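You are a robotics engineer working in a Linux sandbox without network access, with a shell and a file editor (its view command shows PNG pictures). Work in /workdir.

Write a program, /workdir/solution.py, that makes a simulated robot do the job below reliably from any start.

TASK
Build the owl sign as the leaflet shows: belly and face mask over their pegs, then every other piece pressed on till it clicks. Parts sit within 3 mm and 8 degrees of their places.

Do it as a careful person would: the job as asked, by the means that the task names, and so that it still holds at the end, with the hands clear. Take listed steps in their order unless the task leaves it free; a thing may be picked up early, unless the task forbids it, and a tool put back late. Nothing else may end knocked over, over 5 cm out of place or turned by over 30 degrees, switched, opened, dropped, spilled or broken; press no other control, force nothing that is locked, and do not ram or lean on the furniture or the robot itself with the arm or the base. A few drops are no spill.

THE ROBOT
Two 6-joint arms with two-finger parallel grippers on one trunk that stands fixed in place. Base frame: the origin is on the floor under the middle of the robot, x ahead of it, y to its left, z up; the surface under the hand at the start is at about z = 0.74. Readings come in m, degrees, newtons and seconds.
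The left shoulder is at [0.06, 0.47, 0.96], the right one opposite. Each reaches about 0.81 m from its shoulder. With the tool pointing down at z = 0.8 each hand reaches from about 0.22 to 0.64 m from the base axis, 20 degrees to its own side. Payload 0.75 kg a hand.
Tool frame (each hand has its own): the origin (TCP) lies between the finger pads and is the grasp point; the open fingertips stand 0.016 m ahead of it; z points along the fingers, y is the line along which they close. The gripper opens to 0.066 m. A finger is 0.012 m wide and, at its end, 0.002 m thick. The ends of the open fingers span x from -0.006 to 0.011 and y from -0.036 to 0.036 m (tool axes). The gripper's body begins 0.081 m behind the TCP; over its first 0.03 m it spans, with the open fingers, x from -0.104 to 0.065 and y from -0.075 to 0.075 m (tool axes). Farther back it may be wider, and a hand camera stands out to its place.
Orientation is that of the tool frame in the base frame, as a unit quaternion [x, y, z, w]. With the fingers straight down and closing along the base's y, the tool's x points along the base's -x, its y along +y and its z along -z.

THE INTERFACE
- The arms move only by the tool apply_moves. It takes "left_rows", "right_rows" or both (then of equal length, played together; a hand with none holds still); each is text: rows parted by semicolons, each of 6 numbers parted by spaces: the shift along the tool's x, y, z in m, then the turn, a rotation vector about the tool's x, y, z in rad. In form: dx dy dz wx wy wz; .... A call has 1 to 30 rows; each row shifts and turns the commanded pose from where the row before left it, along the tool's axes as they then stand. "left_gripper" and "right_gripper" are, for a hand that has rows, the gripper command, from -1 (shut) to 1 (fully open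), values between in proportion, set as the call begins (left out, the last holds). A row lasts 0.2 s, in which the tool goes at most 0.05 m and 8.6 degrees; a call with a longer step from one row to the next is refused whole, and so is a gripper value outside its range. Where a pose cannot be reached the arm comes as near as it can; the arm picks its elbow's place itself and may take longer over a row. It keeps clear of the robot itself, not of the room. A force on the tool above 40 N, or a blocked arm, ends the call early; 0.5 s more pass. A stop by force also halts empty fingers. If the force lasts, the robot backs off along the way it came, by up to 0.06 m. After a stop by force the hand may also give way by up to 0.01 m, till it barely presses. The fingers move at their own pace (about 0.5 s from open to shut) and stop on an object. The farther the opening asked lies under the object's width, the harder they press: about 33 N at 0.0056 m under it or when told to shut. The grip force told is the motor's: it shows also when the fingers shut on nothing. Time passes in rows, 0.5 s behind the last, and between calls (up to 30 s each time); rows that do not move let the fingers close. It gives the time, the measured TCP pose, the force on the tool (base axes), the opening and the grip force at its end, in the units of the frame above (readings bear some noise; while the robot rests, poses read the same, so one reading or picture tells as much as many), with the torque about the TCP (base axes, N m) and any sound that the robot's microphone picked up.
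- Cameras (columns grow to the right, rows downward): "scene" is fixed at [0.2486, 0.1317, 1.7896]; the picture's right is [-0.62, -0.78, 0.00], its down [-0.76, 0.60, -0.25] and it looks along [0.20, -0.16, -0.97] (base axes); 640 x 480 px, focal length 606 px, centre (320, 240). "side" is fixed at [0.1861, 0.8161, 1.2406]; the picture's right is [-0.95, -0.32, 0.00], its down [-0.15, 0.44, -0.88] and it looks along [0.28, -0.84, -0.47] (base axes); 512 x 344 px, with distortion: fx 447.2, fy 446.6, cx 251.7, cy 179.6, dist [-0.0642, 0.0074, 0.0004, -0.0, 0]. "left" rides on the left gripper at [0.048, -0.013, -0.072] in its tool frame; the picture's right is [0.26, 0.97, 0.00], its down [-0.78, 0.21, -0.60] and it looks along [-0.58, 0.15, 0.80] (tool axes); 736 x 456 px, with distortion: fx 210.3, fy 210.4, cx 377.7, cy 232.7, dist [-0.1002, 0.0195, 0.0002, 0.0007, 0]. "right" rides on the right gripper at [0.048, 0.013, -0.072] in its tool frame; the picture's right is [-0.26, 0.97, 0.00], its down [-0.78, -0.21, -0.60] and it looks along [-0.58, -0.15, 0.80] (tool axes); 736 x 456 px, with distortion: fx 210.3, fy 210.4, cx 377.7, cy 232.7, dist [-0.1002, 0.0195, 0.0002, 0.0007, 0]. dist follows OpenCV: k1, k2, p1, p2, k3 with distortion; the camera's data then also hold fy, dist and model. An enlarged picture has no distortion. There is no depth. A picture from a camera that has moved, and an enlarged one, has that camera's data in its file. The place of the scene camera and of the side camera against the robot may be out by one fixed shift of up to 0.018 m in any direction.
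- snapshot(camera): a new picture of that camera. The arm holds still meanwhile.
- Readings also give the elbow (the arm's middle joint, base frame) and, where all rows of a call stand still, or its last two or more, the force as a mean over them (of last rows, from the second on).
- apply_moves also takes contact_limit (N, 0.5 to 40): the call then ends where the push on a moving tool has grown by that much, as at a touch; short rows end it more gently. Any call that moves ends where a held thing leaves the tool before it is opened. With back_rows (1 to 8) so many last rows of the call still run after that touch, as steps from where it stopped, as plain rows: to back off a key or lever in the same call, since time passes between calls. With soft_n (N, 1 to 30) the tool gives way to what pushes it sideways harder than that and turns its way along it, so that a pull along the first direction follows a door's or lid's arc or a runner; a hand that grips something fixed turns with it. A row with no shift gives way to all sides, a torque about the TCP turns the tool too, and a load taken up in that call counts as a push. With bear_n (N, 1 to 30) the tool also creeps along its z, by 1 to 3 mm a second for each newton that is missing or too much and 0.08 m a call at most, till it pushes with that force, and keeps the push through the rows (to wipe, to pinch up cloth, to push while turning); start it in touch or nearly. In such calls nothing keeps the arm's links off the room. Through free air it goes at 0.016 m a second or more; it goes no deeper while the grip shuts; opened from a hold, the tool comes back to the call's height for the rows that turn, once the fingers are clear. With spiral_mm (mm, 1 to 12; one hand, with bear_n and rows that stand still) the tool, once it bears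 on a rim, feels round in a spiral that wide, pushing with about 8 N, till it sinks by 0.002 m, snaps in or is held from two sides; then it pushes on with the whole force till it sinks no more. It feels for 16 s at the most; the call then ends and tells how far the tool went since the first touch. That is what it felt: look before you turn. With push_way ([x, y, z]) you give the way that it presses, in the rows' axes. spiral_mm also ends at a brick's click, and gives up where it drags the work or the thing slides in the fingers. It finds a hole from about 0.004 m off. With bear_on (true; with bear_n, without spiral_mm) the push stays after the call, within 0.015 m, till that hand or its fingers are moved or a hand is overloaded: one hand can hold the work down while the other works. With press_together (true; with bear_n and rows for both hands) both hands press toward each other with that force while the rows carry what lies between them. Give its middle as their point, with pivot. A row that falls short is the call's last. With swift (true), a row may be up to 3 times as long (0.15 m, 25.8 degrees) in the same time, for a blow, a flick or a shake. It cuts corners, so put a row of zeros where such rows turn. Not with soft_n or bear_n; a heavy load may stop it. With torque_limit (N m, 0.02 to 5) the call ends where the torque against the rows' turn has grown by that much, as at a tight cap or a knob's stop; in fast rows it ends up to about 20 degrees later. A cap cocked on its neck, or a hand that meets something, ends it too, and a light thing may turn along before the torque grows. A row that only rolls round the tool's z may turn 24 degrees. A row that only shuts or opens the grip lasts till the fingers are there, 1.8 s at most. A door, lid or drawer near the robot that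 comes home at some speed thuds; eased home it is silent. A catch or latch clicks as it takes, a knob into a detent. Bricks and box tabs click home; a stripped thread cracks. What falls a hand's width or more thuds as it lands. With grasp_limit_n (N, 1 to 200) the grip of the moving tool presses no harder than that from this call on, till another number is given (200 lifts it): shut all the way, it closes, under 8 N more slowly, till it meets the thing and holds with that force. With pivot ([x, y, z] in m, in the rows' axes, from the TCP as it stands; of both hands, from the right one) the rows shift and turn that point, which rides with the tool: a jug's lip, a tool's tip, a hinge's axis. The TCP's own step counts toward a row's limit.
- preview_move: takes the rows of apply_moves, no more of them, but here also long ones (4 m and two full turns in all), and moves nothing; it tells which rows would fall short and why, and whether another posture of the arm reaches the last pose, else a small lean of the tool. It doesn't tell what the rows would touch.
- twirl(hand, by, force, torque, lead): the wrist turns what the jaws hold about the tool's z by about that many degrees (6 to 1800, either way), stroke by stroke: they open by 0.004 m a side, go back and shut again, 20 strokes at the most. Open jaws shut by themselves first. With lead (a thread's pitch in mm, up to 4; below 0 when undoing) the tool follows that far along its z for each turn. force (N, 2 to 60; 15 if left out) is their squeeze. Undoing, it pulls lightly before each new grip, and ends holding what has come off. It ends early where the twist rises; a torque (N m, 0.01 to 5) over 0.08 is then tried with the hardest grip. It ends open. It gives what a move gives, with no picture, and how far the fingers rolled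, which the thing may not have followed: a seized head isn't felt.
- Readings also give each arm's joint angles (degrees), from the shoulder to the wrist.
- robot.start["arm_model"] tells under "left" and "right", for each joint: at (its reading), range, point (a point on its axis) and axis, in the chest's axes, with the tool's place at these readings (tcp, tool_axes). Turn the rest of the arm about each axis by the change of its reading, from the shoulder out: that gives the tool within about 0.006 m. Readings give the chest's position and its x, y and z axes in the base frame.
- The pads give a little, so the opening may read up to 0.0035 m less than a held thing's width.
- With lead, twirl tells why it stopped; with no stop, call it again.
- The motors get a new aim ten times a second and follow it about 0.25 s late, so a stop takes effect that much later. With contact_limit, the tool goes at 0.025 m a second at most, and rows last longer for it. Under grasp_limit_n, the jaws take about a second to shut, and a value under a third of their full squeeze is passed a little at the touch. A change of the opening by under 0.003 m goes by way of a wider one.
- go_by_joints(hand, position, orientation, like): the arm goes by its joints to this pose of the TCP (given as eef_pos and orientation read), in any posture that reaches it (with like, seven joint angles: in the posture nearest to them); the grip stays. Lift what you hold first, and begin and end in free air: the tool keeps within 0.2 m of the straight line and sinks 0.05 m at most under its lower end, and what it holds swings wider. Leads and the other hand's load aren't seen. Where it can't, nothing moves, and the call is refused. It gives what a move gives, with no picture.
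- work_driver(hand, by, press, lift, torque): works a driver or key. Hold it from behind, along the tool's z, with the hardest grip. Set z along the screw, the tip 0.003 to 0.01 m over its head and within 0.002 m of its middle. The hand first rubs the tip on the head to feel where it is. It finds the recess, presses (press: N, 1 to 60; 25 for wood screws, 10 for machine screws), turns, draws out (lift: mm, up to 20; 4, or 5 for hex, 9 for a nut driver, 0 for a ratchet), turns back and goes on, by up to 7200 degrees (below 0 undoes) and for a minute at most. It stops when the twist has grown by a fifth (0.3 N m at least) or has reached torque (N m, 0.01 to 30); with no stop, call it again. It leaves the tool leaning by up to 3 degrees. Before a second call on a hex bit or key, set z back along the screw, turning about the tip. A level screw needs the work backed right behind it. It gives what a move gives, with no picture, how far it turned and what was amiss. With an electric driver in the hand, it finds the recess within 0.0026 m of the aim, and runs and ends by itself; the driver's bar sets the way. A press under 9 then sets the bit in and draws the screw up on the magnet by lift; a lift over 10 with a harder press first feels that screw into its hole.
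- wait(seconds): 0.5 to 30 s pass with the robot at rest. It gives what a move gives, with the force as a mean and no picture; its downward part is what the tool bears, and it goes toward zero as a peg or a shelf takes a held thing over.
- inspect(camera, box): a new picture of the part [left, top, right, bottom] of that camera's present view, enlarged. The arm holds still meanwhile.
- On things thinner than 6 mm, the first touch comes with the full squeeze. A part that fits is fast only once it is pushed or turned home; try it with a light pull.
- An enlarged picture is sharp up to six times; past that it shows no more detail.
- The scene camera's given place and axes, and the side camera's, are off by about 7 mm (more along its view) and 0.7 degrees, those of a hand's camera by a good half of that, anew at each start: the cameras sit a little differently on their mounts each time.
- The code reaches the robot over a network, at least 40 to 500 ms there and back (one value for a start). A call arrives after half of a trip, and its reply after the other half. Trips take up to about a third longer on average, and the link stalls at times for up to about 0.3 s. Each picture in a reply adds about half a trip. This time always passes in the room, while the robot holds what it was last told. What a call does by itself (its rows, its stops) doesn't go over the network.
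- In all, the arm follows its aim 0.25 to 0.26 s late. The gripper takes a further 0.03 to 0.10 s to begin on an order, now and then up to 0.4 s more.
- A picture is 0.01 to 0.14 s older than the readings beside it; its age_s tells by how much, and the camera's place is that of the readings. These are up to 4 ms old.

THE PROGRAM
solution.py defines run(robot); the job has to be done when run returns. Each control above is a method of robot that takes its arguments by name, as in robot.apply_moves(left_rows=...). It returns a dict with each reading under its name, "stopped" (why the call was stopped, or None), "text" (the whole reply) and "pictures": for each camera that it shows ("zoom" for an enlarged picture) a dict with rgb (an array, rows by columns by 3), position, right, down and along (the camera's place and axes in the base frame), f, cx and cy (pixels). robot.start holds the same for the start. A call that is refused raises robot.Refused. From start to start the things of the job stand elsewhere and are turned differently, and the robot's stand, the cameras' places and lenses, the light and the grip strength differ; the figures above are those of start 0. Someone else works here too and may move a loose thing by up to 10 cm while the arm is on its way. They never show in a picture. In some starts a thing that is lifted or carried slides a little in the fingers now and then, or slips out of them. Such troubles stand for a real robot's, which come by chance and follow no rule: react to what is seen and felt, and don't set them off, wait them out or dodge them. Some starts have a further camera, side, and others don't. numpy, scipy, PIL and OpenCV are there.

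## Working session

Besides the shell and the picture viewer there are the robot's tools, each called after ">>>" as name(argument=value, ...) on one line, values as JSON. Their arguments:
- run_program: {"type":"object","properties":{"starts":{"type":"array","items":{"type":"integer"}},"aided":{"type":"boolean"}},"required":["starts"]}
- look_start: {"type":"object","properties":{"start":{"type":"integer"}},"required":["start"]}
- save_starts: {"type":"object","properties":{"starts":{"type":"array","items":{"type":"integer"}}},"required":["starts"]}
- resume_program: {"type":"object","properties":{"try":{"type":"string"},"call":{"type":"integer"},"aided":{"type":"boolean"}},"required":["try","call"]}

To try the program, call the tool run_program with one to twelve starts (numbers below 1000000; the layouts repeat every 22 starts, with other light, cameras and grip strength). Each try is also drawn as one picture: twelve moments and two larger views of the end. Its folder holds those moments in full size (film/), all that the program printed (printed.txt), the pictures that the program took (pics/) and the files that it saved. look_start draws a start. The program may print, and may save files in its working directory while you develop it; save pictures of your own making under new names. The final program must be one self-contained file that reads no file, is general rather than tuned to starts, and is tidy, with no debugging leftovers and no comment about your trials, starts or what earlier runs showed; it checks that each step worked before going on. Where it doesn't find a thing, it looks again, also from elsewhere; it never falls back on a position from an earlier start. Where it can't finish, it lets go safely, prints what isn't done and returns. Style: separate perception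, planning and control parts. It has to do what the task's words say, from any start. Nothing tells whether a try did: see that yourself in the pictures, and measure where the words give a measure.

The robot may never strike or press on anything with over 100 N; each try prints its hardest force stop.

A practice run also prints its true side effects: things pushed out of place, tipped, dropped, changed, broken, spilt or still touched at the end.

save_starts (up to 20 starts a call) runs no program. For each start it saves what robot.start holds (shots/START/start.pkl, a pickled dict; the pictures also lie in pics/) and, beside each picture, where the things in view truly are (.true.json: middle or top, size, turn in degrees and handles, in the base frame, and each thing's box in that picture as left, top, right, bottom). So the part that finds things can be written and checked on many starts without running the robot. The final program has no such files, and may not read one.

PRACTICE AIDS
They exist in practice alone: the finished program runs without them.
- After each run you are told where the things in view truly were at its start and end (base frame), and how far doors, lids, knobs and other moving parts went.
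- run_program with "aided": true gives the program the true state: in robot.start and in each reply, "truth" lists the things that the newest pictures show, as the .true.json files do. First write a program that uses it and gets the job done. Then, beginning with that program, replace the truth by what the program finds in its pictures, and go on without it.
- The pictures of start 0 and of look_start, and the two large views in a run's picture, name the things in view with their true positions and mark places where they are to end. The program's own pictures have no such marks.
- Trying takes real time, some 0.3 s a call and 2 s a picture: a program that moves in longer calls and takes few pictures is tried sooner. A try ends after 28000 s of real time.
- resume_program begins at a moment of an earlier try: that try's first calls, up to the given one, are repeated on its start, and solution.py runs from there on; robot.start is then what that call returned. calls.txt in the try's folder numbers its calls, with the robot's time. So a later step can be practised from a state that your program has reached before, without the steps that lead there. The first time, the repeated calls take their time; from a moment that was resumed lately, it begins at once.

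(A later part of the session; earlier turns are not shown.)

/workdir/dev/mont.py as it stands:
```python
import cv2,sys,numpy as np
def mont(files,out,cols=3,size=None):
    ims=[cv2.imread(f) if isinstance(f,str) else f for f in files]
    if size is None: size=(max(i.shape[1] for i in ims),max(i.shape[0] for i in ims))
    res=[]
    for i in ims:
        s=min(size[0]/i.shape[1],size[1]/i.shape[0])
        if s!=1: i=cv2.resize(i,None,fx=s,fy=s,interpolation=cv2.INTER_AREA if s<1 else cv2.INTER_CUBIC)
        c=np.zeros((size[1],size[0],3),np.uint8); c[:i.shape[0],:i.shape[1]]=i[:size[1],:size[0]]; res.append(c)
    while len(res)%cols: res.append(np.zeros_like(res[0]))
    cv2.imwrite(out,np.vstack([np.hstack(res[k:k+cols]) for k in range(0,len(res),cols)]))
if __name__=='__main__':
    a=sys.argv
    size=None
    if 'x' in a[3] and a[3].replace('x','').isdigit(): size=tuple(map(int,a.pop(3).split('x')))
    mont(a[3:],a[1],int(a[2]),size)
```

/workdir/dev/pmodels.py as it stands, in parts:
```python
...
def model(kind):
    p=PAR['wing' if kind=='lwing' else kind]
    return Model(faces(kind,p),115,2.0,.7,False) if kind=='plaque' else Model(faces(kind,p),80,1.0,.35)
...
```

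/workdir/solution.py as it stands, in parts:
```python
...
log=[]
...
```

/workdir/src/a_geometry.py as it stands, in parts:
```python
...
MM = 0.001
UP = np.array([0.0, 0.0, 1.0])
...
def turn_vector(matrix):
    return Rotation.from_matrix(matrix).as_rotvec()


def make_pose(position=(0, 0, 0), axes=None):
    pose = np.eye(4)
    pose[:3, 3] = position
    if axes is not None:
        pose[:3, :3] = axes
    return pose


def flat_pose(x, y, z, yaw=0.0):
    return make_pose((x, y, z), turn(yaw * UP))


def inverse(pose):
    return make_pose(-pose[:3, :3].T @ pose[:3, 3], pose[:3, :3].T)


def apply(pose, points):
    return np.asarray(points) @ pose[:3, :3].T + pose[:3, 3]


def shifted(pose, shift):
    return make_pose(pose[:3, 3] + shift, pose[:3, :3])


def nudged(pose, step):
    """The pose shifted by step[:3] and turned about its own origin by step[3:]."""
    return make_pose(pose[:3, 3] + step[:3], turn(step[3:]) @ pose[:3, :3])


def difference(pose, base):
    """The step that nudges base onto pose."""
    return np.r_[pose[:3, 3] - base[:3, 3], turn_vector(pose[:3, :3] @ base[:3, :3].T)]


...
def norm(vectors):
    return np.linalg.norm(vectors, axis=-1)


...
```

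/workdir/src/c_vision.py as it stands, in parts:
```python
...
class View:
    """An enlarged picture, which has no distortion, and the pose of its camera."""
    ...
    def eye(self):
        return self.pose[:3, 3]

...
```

View /workdir/view/a.png

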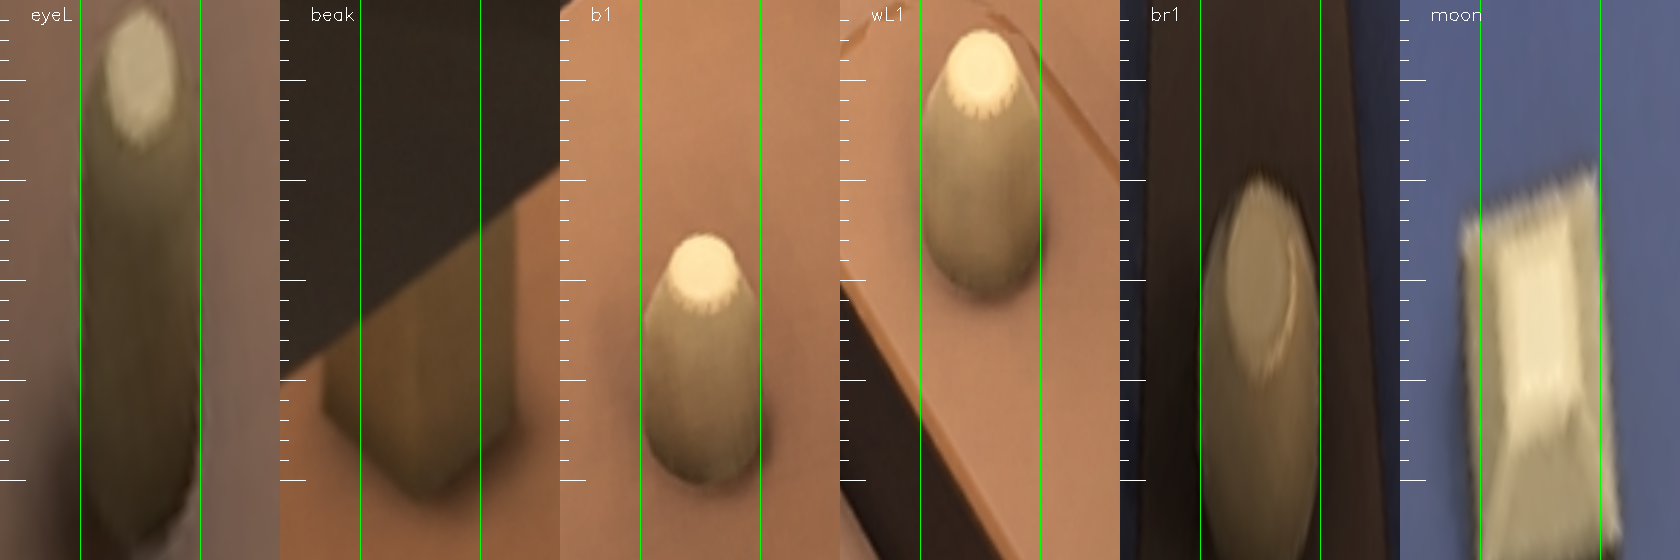

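```bash
cd /workdir
cat > src/e_kinematics.py <<'E'


# ----------------------------------------------------------------------------
# Planning: the arms' kinematics
# ----------------------------------------------------------------------------

WRIST_TO_TOOL = np.array([[0.0, 0, 1], [0, 1, 0], [-1, 0, 0]])
ELBOW_OFFSET = np.arctan2(0.06, 0.3)


def about(axis, angles):
    """Turns about the x, y or z axis, one for each angle."""
    angles = np.asarray(angles, float)
    i, j = (axis + 1) % 3, (axis + 2) % 3
    matrices = np.zeros(angles.shape + (3, 3))
    matrices[..., axis, axis] = 1
    matrices[..., i, i] = matrices[..., j, j] = np.cos(angles)
    matrices[..., j, i], matrices[..., i, j] = np.sin(angles), -np.sin(angles)
    return matrices


def tool_axes(heading, lean):
    """Fingers down, leaning toward the heading; with a lean above 0 the camera is on the low side."""
    return about(2, heading) @ about(1, -np.asarray(lean)) @ np.diag([-1.0, 1, -1])


class Chain:
    """Waist, shoulder, elbow, forearm roll, wrist pitch and wrist roll of one arm."""

    def __init__(self, model, chest):
        points = np.array(model["point"]) + chest
        self.shoulder = points[1]
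        self.upper, self.fore = norm(points[3] - points[1]), norm(points[5] - points[3])
        self.hand = norm(np.array(model["tcp"]) + chest - points[5])
        self.limits = np.radians(np.delete(model["range"], 2, 0))

    def forward(self, joints):
        waist, shoulder, elbow, roll, pitch, twist = joints
        upper = about(2, waist) @ about(1, shoulder + ELBOW_OFFSET - np.pi / 2)
        fore = about(2, waist) @ about(1, shoulder + elbow - np.pi / 2)
        axes = fore @ about(0, roll) @ about(1, pitch) @ about(0, twist) @ WRIST_TO_TOOL
        position = self.shoulder + self.upper * upper[:, 0] + self.fore * fore[:, 0] + self.hand * axes[:, 2]
        return make_pose(position, axes)

    def wrist(self, poses):
        """The wrist's place from the shoulder."""
        return poses[..., :3, 3] - self.hand * poses[..., :3, 2] - self.shoulder

    def spare_reach(self, poses):
        return self.upper + self.fore - norm(self.wrist(poses))

    def joints(self, poses):
        wrist = self.wrist(poses)
        waist = np.arctan2(wrist[..., 1], wrist[..., 0])
        bend = np.arccos(np.clip((norm(wrist) ** 2 - self.upper ** 2 - self.fore ** 2)
                                 / (2 * self.upper * self.fore), -1, 1))
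        rise = (np.arctan2(wrist[..., 2], norm(wrist[..., :2]))
                + np.arctan2(self.fore * np.sin(bend), self.upper + self.fore * np.cos(bend)))
        fore = about(2, waist) @ about(1, bend - rise)
        m = np.swapaxes(fore, -1, -2) @ poses[..., :3, :3] @ WRIST_TO_TOOL.T
        return np.stack([waist, np.pi / 2 - rise - ELBOW_OFFSET, bend + ELBOW_OFFSET,
                         np.arctan2(m[..., 1, 0], -m[..., 2, 0]), np.arccos(np.clip(m[..., 0, 0], -1, 1)),
                         np.arctan2(m[..., 0, 1], m[..., 0, 2])], -1)
E
cat > dev/exp_base.py <<'E'

import pickle
np.set_printoptions(precision=2,suppress=True,linewidth=200)
LOG=[]
def read_pose(r,h): return make_pose(r[h+'_eef_pos'],Rotation.from_quat(r[h+'_orientation']).as_matrix())
class XArm:
    def __init__(s,robot,h):
        s.robot,s.h=robot,h; s.aim=read_pose(robot.start,h); s.K=Chain(robot.start['arm_model'][h],robot.start['chest position']); s.r=robot.start
    def rows(s,T,n=None,rest=0):
        d=difference(T,s.aim)
        n=n or int(max(norm(d[:3])/.04,np.degrees(norm(d[3:]))/8))+1
        P=[nudged(s.aim,d*k/n) for k in range(n+1)]
        R=[inverse(a)@b for a,b in zip(P,P[1:])]+[np.eye(4)]*rest
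        return ';'.join(' '.join('%.6f'%v for v in np.r_[m[:3,3],turn_vector(m[:3,:3])]) for m in R)
    def mv(s,T,tag='',n=None,rest=0,grip=None,**k):
        if grip is not None: k[s.h+'_gripper']=grip
        s.r=s.robot.apply_moves(**{s.h+'_rows':s.rows(T,n,rest)},**k); s.aim=T
        s.note(tag); return s.r
    def note(s,tag):
        P=read_pose(s.r,s.h); LOG.append(dict(tag=tag,h=s.h,aim=s.aim,r=s.r))
        extra=[l for l in s.r['text'].split('\n') if not l.startswith(('left_','right_','time','chest')) and 'joints allow' not in l]
        if tag: F.write(f"{tag:8s} t {s.r['time']} p {P[:3,3]*1e3} err {(P[:3,3]-s.aim[:3,3])*1e3} dq {np.degrees(s.K.joints(P)-s.K.joints(s.aim))} F {s.r[s.h+'_ft_force']} w {s.r[s.h+'_gripper_width']} {extra}\n")
    def look(s,box,tag,cam=None):
        z=s.robot.inspect(camera=cam or s.h,box=box); LOG.append(dict(tag=tag,h=s.h,aim=s.aim,r=s.r,z=z['pictures']['zoom'],zr={k:v for k,v in z.items() if k!='pictures'})); return View(z['pictures']['zoom'])
F=open('out.txt','w')
def TP(x,y,z,heading,lean): return make_pose((x,y,z),tool_axes(np.radians(heading),np.radians(lean)))
E
cat src/a_geometry.py src/c_vision.py src/e_kinematics.py dev/exp_base.py > solution.py; cat >> solution.py <<'E'
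def run(robot):
    L,R=XArm(robot,'left'),XArm(robot,'right')
    th=[t for t in robot.start['truth'] if 'plaque' in t['name']][0]; P=np.array(th['centre'])
    LOG.append(dict(tag='truth',truth=robot.start['truth'],start={k:v for k,v in robot.start.items() if k!='pictures'}))
    F.write(str(np.degrees(L.K.joints(L.aim)))+str(robot.start['left_joint angles'])+str(difference(L.K.forward(L.K.joints(L.aim)),L.aim))+'\n')
    R.mv(TP(.25,-.53,1.02,0,0),'park')
    # the gripper from the side
    L.mv(TP(.36,.33,.93,18,0),'side'); L.look([100,0,400,200],'side','side')
    for g in (1,0,-.5,-1):
        L.mv(L.aim,'grip',rest=3,grip=g); L.look([255,130,500,282],'finger')
    L.mv(TP(.36,.33,.93,108,0),'side',grip=0); L.look([100,0,400,200],'side','side')
    L.mv(TP(.36,.33,.93,0,0))
    wide=[108,0,648,334]
    for (dx,dy,z,hd,ln) in [(-.05,.10,.90,-45,0),(-.05,.10,.84,-45,0),(-.05,.08,.83,-45,20),(.03,.08,.83,-45,20),(.0,.0,.83,-45,25),(-.05,.08,.83,10,10),(-.05,.08,.83,50,0),(-.05,.08,.83,105,-10),(-.03,.04,.83,110,-25),(0,0,.83,110,-25),(-.08,.12,.83,50,-20),(-.05,.08,.83,-45,0),(-.05,.08,.83,-110,15),(-.05,.08,.83,-170,-15)]:
        T=TP(P[0]+dx,P[1]+dy,z,hd,ln)
        if L.K.spare_reach(T)<.008: continue
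        L.mv(T,'pose'); L.look(wide,'plaque')
    L.mv(TP(P[0]-.05,P[1]+.08,.83,-45,0)); T=TP(P[0]-.03,P[1]+.06,.82,-45,20); L.mv(T)
    for d in ([5,5,0],[-5,-5,0],[5,-5,0],[-5,5,0],[0,0,25],[0,0,-25]):
        T=shifted(T,np.array(d)*MM); L.mv(T,'small'); L.look(wide,'small')
    # contact, on the plaque's body
    c=apply(flat_pose(P[0],P[1],.762,np.radians(th['yaw'])),np.array([0,.066,0]))
    T=TP(c[0],c[1],.81,-45,20)
    if L.K.spare_reach(T)<.008: T=TP(c[0],c[1],.81,-45,30)
    L.mv(T,'above',grip=-1,rest=2)
    for k in range(8): L.mv(shifted(L.aim,[0,0,-.015]),'down'); 
    L.look(wide,'pressed')
    L.mv(T,'back'); L.mv(shifted(T,[0,0,-.06]),'contact',n=10,contact_limit=4); L.mv(L.aim,'still',rest=3); L.look(wide,'touch')
    L.mv(shifted(L.aim,[0,0,.05]),'up')
    r=robot.go_by_joints(hand='left',position=T[:3,3].tolist(),orientation=Rotation.from_matrix(T[:3,:3]).as_quat().tolist()); L.r=r; L.aim=T; L.note('joints')
    L.mv(shifted(T,[0,0,-.04]),'near'); L.mv(L.aim,'bear',rest=9,bear_n=15,push_way=(T[:3,:3].T@-UP).tolist()); L.mv(L.aim,'still',rest=3)
    L.mv(shifted(L.aim,[0,0,.05]),'up')
    pickle.dump(LOG,open('log.pkl','wb')); F.close()
E
```

```text
(no output)
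```

>>> run_program(starts=[0,1,21], aided=true)

```text
start 0: the program ran to its end; ended at 88 s after 76 calls; force stops 1, the hardest at 40 N; side effects: none; picture: runs/008_start0/film.png
truly, at the start (base frame, m): owl plaque middle [0.371, 0.017, 0.764], turned -93.0 degrees; owl belly middle [0.545, 0.197, 0.754], turned 134.0 degrees; owl face mask middle [0.401, 0.286, 0.754], turned 154.0 degrees; owl branch middle [0.543, -0.17, 0.754], turned -11.0 degrees; owl right wing middle [0.3, -0.156, 0.745], turned 35.0 degrees; owl left wing middle [0.643, 0.329, 0.745], turned 171.0 degrees; owl beak middle [0.507, -0.317, 0.754], turned -47.0 degrees; owl eye middle [0.381, -0.287, 0.754], turned 115.0 degrees; owl eye middle [0.52, -0.246, 0.754], turned 80.0 degrees; owl moon middle [0.521, 0.33, 0.754], turned 85.0 degrees; beige work board middle [0.487, 0.016, 0.744], turned -87.0 degrees
truly, at the end (base frame, m): owl plaque middle [0.368, 0.018, 0.764], turned -92.0 degrees; owl belly middle [0.545, 0.197, 0.754], turned 134.0 degrees; owl face mask middle [0.401, 0.286, 0.754], turned 154.0 degrees; owl branch middle [0.543, -0.17, 0.754], turned -11.0 degrees; owl right wing middle [0.3, -0.156, 0.745], turned 35.0 degrees; owl left wing middle [0.643, 0.329, 0.745], turned 171.0 degrees; owl beak middle [0.507, -0.317, 0.754], turned -47.0 degrees; owl eye middle [0.381, -0.287, 0.754], turned 115.0 degrees; owl eye middle [0.52, -0.247, 0.754], turned 80.0 degrees; owl moon middle [0.521, 0.33, 0.754], turned 85.0 degrees; beige work board middle [0.487, 0.016, 0.744], turned -87.0 degrees; owl sign leaflet middle [0.81, 0.077, 0.873], turned -95.0 degrees

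start 1: the program crashed; ended at 85 s after 62 calls; force stops 0; side effects: none; picture: runs/008_start1/film.png
truly, at the start (base frame, m): owl plaque middle [0.478, -0.083, 0.764], turned -91.0 degrees; owl belly middle [0.642, 0.109, 0.75], turned -148.0 degrees; owl face mask middle [0.518, 0.209, 0.754], turned 72.0 degrees; owl branch middle [0.337, -0.435, 0.753], turned 79.0 degrees; owl right wing middle [0.331, -0.223, 0.75], turned -14.0 degrees; owl left wing middle [0.419, 0.189, 0.754], turned 13.0 degrees; owl beak middle [0.668, -0.273, 0.745], turned 62.0 degrees; owl eye middle [0.462, -0.374, 0.754], turned 94.0 degrees; owl eye middle [0.536, -0.281, 0.754], turned -122.0 degrees; owl moon middle [0.424, 0.083, 0.754], turned -24.0 degrees; beige work board middle [0.483, -0.083, 0.744], turned -91.0 degrees; owl sign leaflet middle [0.828, -0.162, 0.873], turned -90.0 degrees
truly, at the end (base frame, m): owl plaque middle [0.475, -0.079, 0.764], turned -90.0 degrees; owl belly middle [0.642, 0.109, 0.75], turned -148.0 degrees; owl face mask middle [0.518, 0.208, 0.754], turned 72.0 degrees; owl branch middle [0.337, -0.435, 0.753], turned 79.0 degrees; owl right wing middle [0.331, -0.223, 0.75], turned -14.0 degrees; owl left wing middle [0.419, 0.189, 0.754], turned 13.0 degrees; owl beak middle [0.668, -0.273, 0.745], turned 62.0 degrees; owl eye middle [0.462, -0.374, 0.754], turned 94.0 degrees; owl eye middle [0.536, -0.281, 0.754], turned -122.0 degrees; owl moon middle [0.424, 0.083, 0.754], turned -24.0 degrees; beige work board middle [0.483, -0.083, 0.744], turned -91.0 degrees; owl sign leaflet middle [0.828, -0.162, 0.873], turned -90.0 degrees
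Traceback (most recent call last):
  File "solution.py", line 458, in run
    r=robot.go_by_joints(hand='left',position=T[:3,3].tolist(),orientation=Rotation.from_matrix(T[:3,:3]).as_quat().tolist()); L.r=r; L.aim=T; L.note('joints')
Refused: it found no way there; nothing moved

start 21: the program ran to its end; ended at 102 s after 76 calls; force stops 1, the hardest at 40 N; side effects: none; picture: runs/008_start21/film.png
truly, at the start (base frame, m): owl plaque middle [0.481, 0.031, 0.764], turned -90.0 degrees; owl belly middle [0.386, 0.298, 0.754], turned -48.0 degrees; owl face mask middle [0.549, 0.222, 0.754], turned -90.0 degrees; owl branch middle [0.609, -0.203, 0.754], turned 106.0 degrees; owl right wing middle [0.349, -0.288, 0.753], turned -171.0 degrees; owl left wing middle [0.616, 0.319, 0.754], turned -179.0 degrees; owl beak middle [0.44, -0.313, 0.752], turned -140.0 degrees; owl eye middle [0.522, -0.123, 0.754], turned -86.0 degrees; owl eye middle [0.493, -0.3, 0.754], turned -110.0 degrees; owl moon middle [0.305, 0.145, 0.745], turned 110.0 degrees; beige work board middle [0.486, 0.031, 0.744], turned -90.0 degrees
truly, at the end (base frame, m): owl plaque middle [0.478, 0.033, 0.764], turned -89.0 degrees; owl belly middle [0.386, 0.298, 0.754], turned -48.0 degrees; owl face mask middle [0.549, 0.222, 0.754], turned -90.0 degrees; owl branch middle [0.609, -0.203, 0.754], turned 106.0 degrees; owl right wing middle [0.349, -0.288, 0.753], turned -171.0 degrees; owl left wing middle [0.616, 0.319, 0.754], turned -179.0 degrees; owl beak middle [0.44, -0.313, 0.752], turned -140.0 degrees; owl eye middle [0.522, -0.124, 0.754], turned -86.0 degrees; owl eye middle [0.493, -0.3, 0.754], turned -110.0 degrees; owl moon middle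 [0.305, 0.145, 0.745], turned 110.0 degrees; beige work board middle [0.487, 0.031, 0.744], turned -90.0 degrees; owl sign leaflet middle [0.797, -0.002, 0.873], turned -91.0 degrees
```

```bash
cd /workdir; d=runs/008_start21; head -1 $d/out.txt; tail -17 $d/out.txt; python3 - <<'E'
import pickle,sys
sys.path.insert(0,'dev')
from mont import mont
L=pickle.load(open('runs/008_start21/log.pkl','rb'))
mont([l['z']['rgb'][:,:,::-1].copy() for l in L if l['tag'] in('side','finger') and 'z' in l],'view/a.png',3,(640,410))
E
```

```text
[-54.37  28.    55.99   0.    96.99 -54.03][54.3, 28.1, 0.0, 55.9, 0.1, 97.0, 54.0][-0.  0.  0. -0. -0. -0.]
down     t 77.6 p [548.7  27.9 802.3] err [ 1.7 -3.1  7.3] dq [-0.03  0.45 -2.26 -0.24  1.54  0.17] F [0.6, -1.1, 1.3] w 0.0 []
down     t 78.6 p [548.1  28.5 786.3] err [ 1.1 -2.5  6.3] dq [-0.04  0.41 -2.05 -0.21  1.62  0.16] F [-1.6, 0.9, 1.4] w 0.0 []
down     t 79.8 p [550.1  26.5 781.7] err [ 3.1 -4.5 16.7] dq [-0.04 -0.57 -1.91 -0.26  1.58  0.12] F [0.3, -1.3, 4.4] w 0.0 []
down     t 80.9 p [553.7  23.4 781.7] err [ 6.7 -7.6 31.7] dq [-0.   -2.06 -1.48 -0.39  1.13  0.19] F [-12.6, 10.9, 26.5] w 0.0 []
down     t 82.0 p [557.3  20.5 781.7] err [ 10.3 -10.5  46.7] dq [ 0.02 -3.54 -1.07 -0.43  0.84  0.21] F [-11.9, 11.5, 28.0] w 0.0 []
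down     t 83.4 p [563.7  17.7 782.5] err [ 16.7 -13.3  62.5] dq [ 0.17 -4.47 -1.87 -0.29  1.12  0.04] F [2.2, -3.4, 3.4] w 0.0 ['stops so far: 1, the hardest at 40 N', 'stopped in row 1 (left hand): the force on the tool passed its limit at 40 N (the readings are from after the stop); the commanded pose is now the measured one']
down     t 84.5 p [565.1  16.5 779.7] err [ 18.1 -14.5  74.7] dq [ 0.14 -6.22 -0.54 -0.16  0.94 -0.11] F [-7.5, 6.0, 7.0] w 0.0 ['stops so far: 1, the hardest at 40 N']
down     t 85.6 p [569.6  12.3 779.5] err [ 22.6 -18.7  89.5] dq [ 0.14 -7.28 -0.87 -0.18  1.06 -0.25] F [-7.6, 7.5, 17.1] w 0.0 ['stops so far: 1, the hardest at 40 N']
back     t 87.8 p [553.   24.7 854.9] err [ 6.  -6.3 44.9] dq [ 0.02 -3.9   0.01 -0.32 -0.01 -0.07] F [2.0, -2.4, -1.0] w 0.0 ['stops so far: 1, the hardest at 40 N']
contact  t 90.0 p [555.7  22.1 851.3] err [  8.7  -8.9 101.3] dq [-0.01 -8.79 -0.96 -0.16  5.   -0.35] F [-3.3, 3.1, -1.1] w 0.0 ['stops so far: 1, the hardest at 40 N', "stopped in row 6 (left hand): the force on the tool changed by as much as was asked; the commanded pose now lies on the row's line, as far along as the tool got"]
still    t 91.7 p [555.9  22.  851.7] err [  8.9  -9.  101.7] dq [-0.01 -8.72 -1.18 -0.16  5.14 -0.35] F [-3.3, 3.2, -1.0] w 0.0 ['stops so far: 1, the hardest at 40 N']
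up       t 93.6 p [551.8  25.1 885.7] err [ 4.8 -5.9 85.7] dq [-0.03 -5.66 -4.44 -0.18  6.47 -0.27] F [2.1, -1.1, -0.8] w 0.0 ['stops so far: 1, the hardest at 40 N']
joints   t 94.9 p [544.9  32.  804.5] err [-2.1  1.  -5.5] dq [-0.    0.53 -0.18 -0.2   0.48 -0.23] F [1.5, -1.3, 0.2] w 0.0 ['stops so far: 1, the hardest at 40 N']
near     t 96.2 p [548.3  29.5 781.4] err [ 1.3 -1.5 11.4] dq [ 0.02 -1.19  0.35 -0.18  0.09 -0.08] F [-6.6, 5.3, 18.1] w 0.0 ['stops so far: 1, the hardest at 40 N']
bear     t 99.0 p [548.6  29.2 781.4] err [ 1.6 -1.8 11.4] dq [-0.03 -1.11  0.2   0.02  0.09 -0.21] F [-3.4, 3.1, 15.2] w 0.0 ['stops so far: 1, the hardest at 40 N']
still    t 100.7 p [548.7  29.1 781.5] err [ 1.7 -1.9 11.5] dq [-0.03 -1.07  0.09  0.02  0.15 -0.21] F [-2.9, 1.9, 13.4] w 0.0 ['stops so far: 1, the hardest at 40 N']
up       t 101.9 p [538.9  37.3 788.5] err [ -8.1   6.3 -31.5] dq [ 0.02  2.02  1.45 -0.3  -0.43  0.1 ] F [2.7, -2.2, -2.3] w 0.0 ['stops so far: 1, the hardest at 40 N']
```

View /workdir/view/a.png

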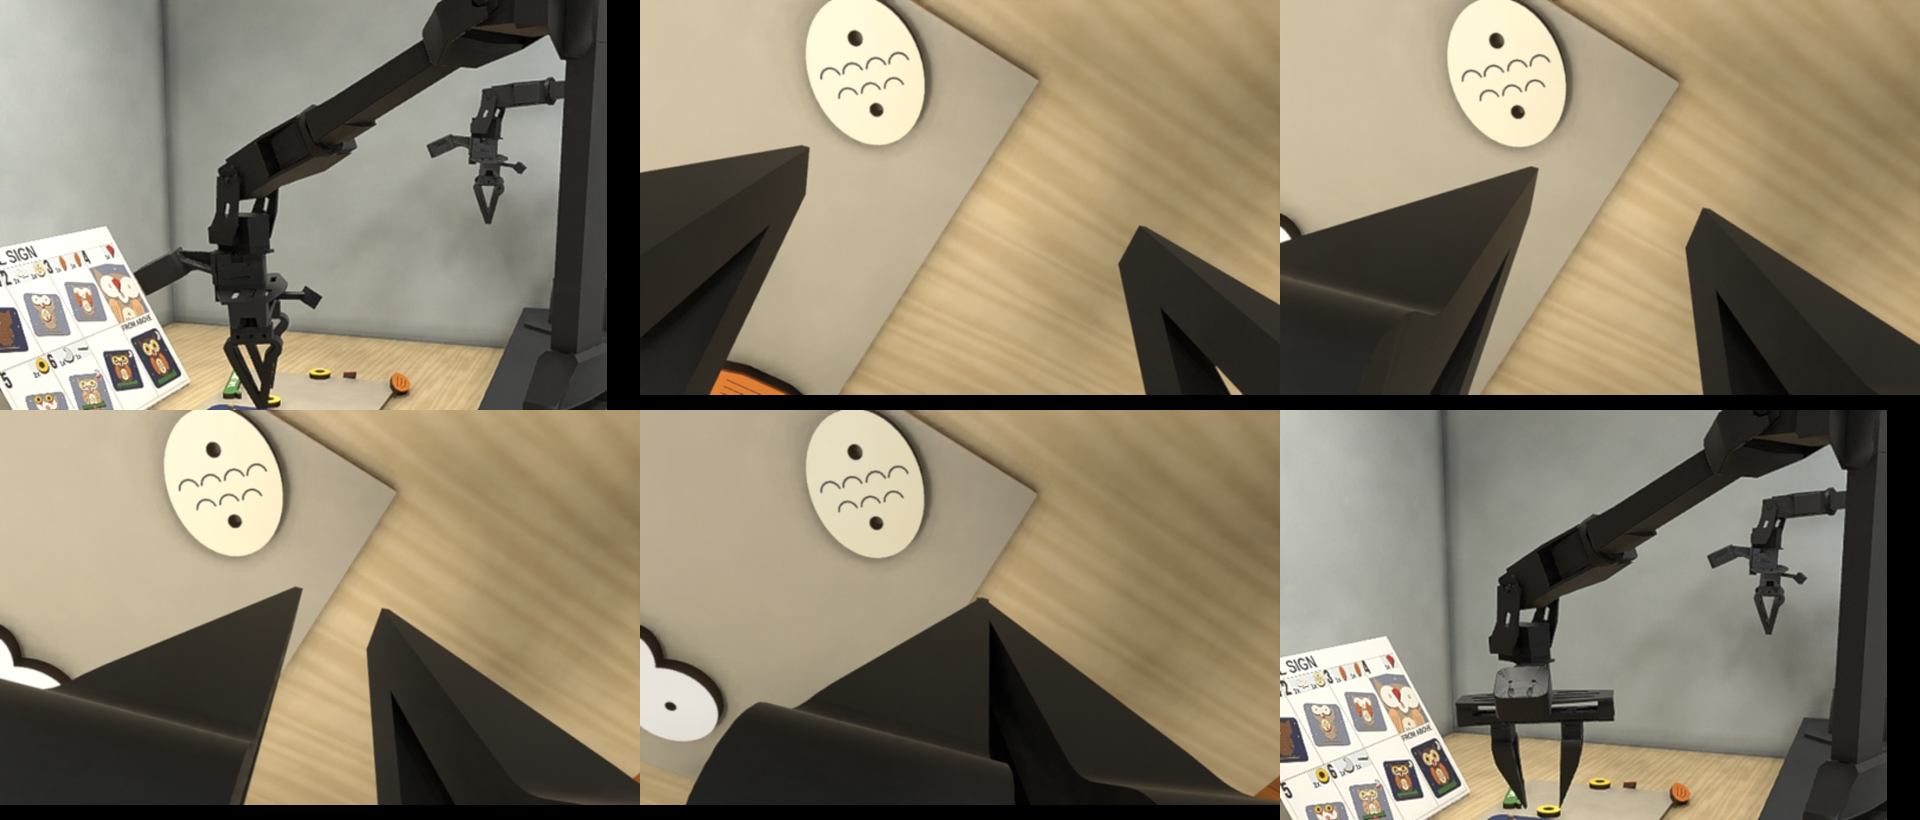

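```bash
cd /workdir && ls -la . src dev view | head -100 && cat src/a_geometry.py
```

```text
.:
total 64
drwxr-xr-x  9 agent agent  4096 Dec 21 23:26 .
drwxr-xr-x 22 root  root   4096 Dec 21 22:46 ..
drwxr-xr-x  2 agent agent  4096 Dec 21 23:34 dev
drwxr-xr-x  2 agent agent  4096 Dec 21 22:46 pics
drwxr-xr-x 16 agent agent  4096 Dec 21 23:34 runs
drwxr-xr-x 24 agent agent  4096 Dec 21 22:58 shots
-rw-r--r--  1 agent agent 21349 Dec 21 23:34 solution.py
drwxr-xr-x  2 agent agent  4096 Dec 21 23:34 src
drwxr-xr-x  3 agent agent  4096 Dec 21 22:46 start0
drwxr-xr-x  2 agent agent  4096 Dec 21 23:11 view

dev:
total 373368
drwxr-xr-x 2 agent agent      4096 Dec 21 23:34 .
drwxr-xr-x 9 agent agent      4096 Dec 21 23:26 ..
-rw-r--r-- 1 agent agent      1013 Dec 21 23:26 colours.py
-rw-r--r-- 1 agent agent      1758 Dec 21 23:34 exp_base.py
-rw-r--r-- 1 agent agent      1895 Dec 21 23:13 kin0.py
-rw-r--r-- 1 agent agent       854 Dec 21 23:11 mont.py
-rw-r--r-- 1 agent agent       834 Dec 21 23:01 overview.py
-rw-r--r-- 1 agent agent      2561 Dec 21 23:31 par.json
-rw-r--r-- 1 agent agent 127818551 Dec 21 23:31 partsets.pkl
-rw-r--r-- 1 agent agent      1969 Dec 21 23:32 pegs.py
-rw-r--r-- 1 agent agent  54318295 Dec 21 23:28 plq.pkl
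-rw-r--r-- 1 agent agent 200120614 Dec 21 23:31 plq2.pkl
-rw-r--r-- 1 agent agent      4268 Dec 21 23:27 pmodels.py
-rw-r--r-- 1 agent agent      1411 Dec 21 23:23 rect.py
-rw-r--r-- 1 agent agent      1115 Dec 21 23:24 rect2.py
-rw-r--r-- 1 agent agent      4912 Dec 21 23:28 refine.py
-rw-r--r-- 1 agent agent      1432 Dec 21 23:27 t1.py

src:
total 32
drwxr-xr-x 2 agent agent 4096 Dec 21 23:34 .
drwxr-xr-x 9 agent agent 4096 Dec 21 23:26 ..
-rw-r--r-- 1 agent agent 4871 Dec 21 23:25 a_geometry.py
-rw-r--r-- 1 agent agent 9363 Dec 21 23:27 c_vision.py
-rw-r--r-- 1 agent agent 2954 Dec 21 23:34 e_kinematics.py

view:
total 13120
drwxr-xr-x 2 agent agent    4096 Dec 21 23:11 .
drwxr-xr-x 9 agent agent    4096 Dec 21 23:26 ..
-rw-r--r-- 1 agent agent 1657580 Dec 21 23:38 a.png
-rw-r--r-- 1 agent agent 1579654 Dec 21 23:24 b.png
-rw-r--r-- 1 agent agent 2693940 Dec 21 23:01 ov0.png
-rw-r--r-- 1 agent agent 2864921 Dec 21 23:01 ov1.png
-rw-r--r-- 1 agent agent 2756182 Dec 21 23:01 ov2.png
-rw-r--r-- 1 agent agent 1864475 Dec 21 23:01 ov3.png
import numpy as np
import cv2
from scipy.spatial.transform import Rotation

MM = 0.001
UP = np.array([0.0, 0.0, 1.0])


# ----------------------------------------------------------------------------
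# Geometry: poses are 4 x 4 matrices, lengths are metres, angles are radians
# ----------------------------------------------------------------------------

def turn(vector):
    return cv2.Rodrigues(np.asarray(vector, float))[0]


def turn_vector(matrix):
    return Rotation.from_matrix(matrix).as_rotvec()


def make_pose(position=(0, 0, 0), axes=None):
    pose = np.eye(4)
    pose[:3, 3] = position
    if axes is not None:
        pose[:3, :3] = axes
    return pose


def flat_pose(x, y, z, yaw=0.0):
    return make_pose((x, y, z), turn(yaw * UP))


def inverse(pose):
    return make_pose(-pose[:3, :3].T @ pose[:3, 3], pose[:3, :3].T)


def apply(pose, points):
    return np.asarray(points) @ pose[:3, :3].T + pose[:3, 3]


def shifted(pose, shift):
    return make_pose(pose[:3, 3] + shift, pose[:3, :3])


def nudged(pose, step):
    """The pose shifted by step[:3] and turned about its own origin by step[3:]."""
    return make_pose(pose[:3, 3] + step[:3], turn(step[3:]) @ pose[:3, :3])


def difference(pose, base):
    """The step that nudges base onto pose."""
    return np.r_[pose[:3, 3] - base[:3, 3], turn_vector(pose[:3, :3] @ base[:3, :3].T)]


def yaw_of(pose):
    return np.arctan2(pose[1, 0] - pose[0, 1], pose[0, 0] + pose[1, 1])


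def tilt_of(pose):
    return np.arccos(np.clip(pose[2, 2], -1, 1))


def levelled(pose):
    return flat_pose(*pose[:3, 3], yaw_of(pose))


def wrapped(angle):
    return (angle + np.pi) % (2 * np.pi) - np.pi


def norm(vectors):
    return np.linalg.norm(vectors, axis=-1)


def unit(vectors):
    return vectors / np.maximum(norm(vectors), 1e-12)[..., None]


def with_z(points, z):
    points = np.asarray(points, float)
    return np.concatenate([points, np.broadcast_to(z, points.shape[:-1])[..., None]], -1)


# Flat shapes are signed distance functions of points in millimetres.

def ellipse(x, y, a, b=None):
    radii = np.array([a, b or a], float)

    def distance(p):
        q = (p - (x, y)) / radii + 1e-9
        return norm(q) * (norm(q) - 1) / norm(q / radii)
    return distance


def polygon(corners, radius=0.0):
    """A polygon, or a line if it has two corners, widened by radius."""
    corners = np.asarray(corners, float)

    def distance(p):
        nearest = np.full(p.shape[:-1], np.inf)
        inside = np.zeros(p.shape[:-1], bool)
        for a, b in zip(corners, np.roll(corners, -1, 0)):
            edge, q = b - a, p - a
            along = np.clip(q @ edge / (edge @ edge), 0, 1)
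            nearest = np.minimum(nearest, norm(q - along[..., None] * edge))
            if edge[1]:
                inside ^= (((a[1] > p[..., 1]) != (b[1] > p[..., 1]))
                           & (q[..., 0] < q[..., 1] * edge[0] / edge[1]))
        return np.where(inside, -nearest, nearest) - radius
    return distance


def box(x, y, width, height, radius=0.0):
    def distance(p):
        q = np.abs(p - (x, y)) - (width / 2 - radius, height / 2 - radius)
        return norm(np.maximum(q, 0)) + np.minimum(q.max(-1), 0) - radius
    return distance


def star(x, y, radius, waist=0.42):
    angles = np.pi / 2 + np.arange(10) * np.pi / 5
    radii = radius * np.tile([1, waist], 5)
    return polygon(np.c_[x + radii * np.cos(angles), y + radii * np.sin(angles)])


def union(*shapes):
    return lambda p: np.min([shape(p) for shape in shapes], axis=0)


def without(shape, *cuts):
    return lambda p: np.max([shape(p)] + [-cut(p) for cut in cuts], axis=0)


def mirrored(shape):
    return lambda p: shape(p * (-1, 1))


def slope(shape, p, step=0.01):
    return np.stack([shape(p + d) - shape(p - d) for d in step * np.eye(2)], -1) / (2 * step)


def outlines(shape, extent, spacing):
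    """The shape's closed borders, each as evenly spaced points in millimetres."""
    cell = 0.5
    axis = np.arange(-extent, extent, cell)
    inside = shape(np.stack(np.meshgrid(axis, axis), -1)) < 0
    borders = []
    for contour in cv2.findContours(inside.astype(np.uint8), cv2.RETR_LIST, cv2.CHAIN_APPROX_NONE)[0]:
        points = contour[:, 0] * cell - extent
        if len(points) < 12:
            continue
        for resample in (True, False):
            for _ in range(3):
                points = points - shape(points)[:, None] * unit(slope(shape, points))
            if resample:
                ring = np.vstack([points, points[:1]])
                length = np.r_[0, np.cumsum(norm(np.diff(ring, axis=0)))]
                stops = np.linspace(0, length[-1], max(12, int(length[-1] / spacing)), endpoint=False)
                points = np.c_[np.interp(stops, length, ring[:, 0]), np.interp(stops, length, ring[:, 1])]
        borders.append(points)
    return borders
```

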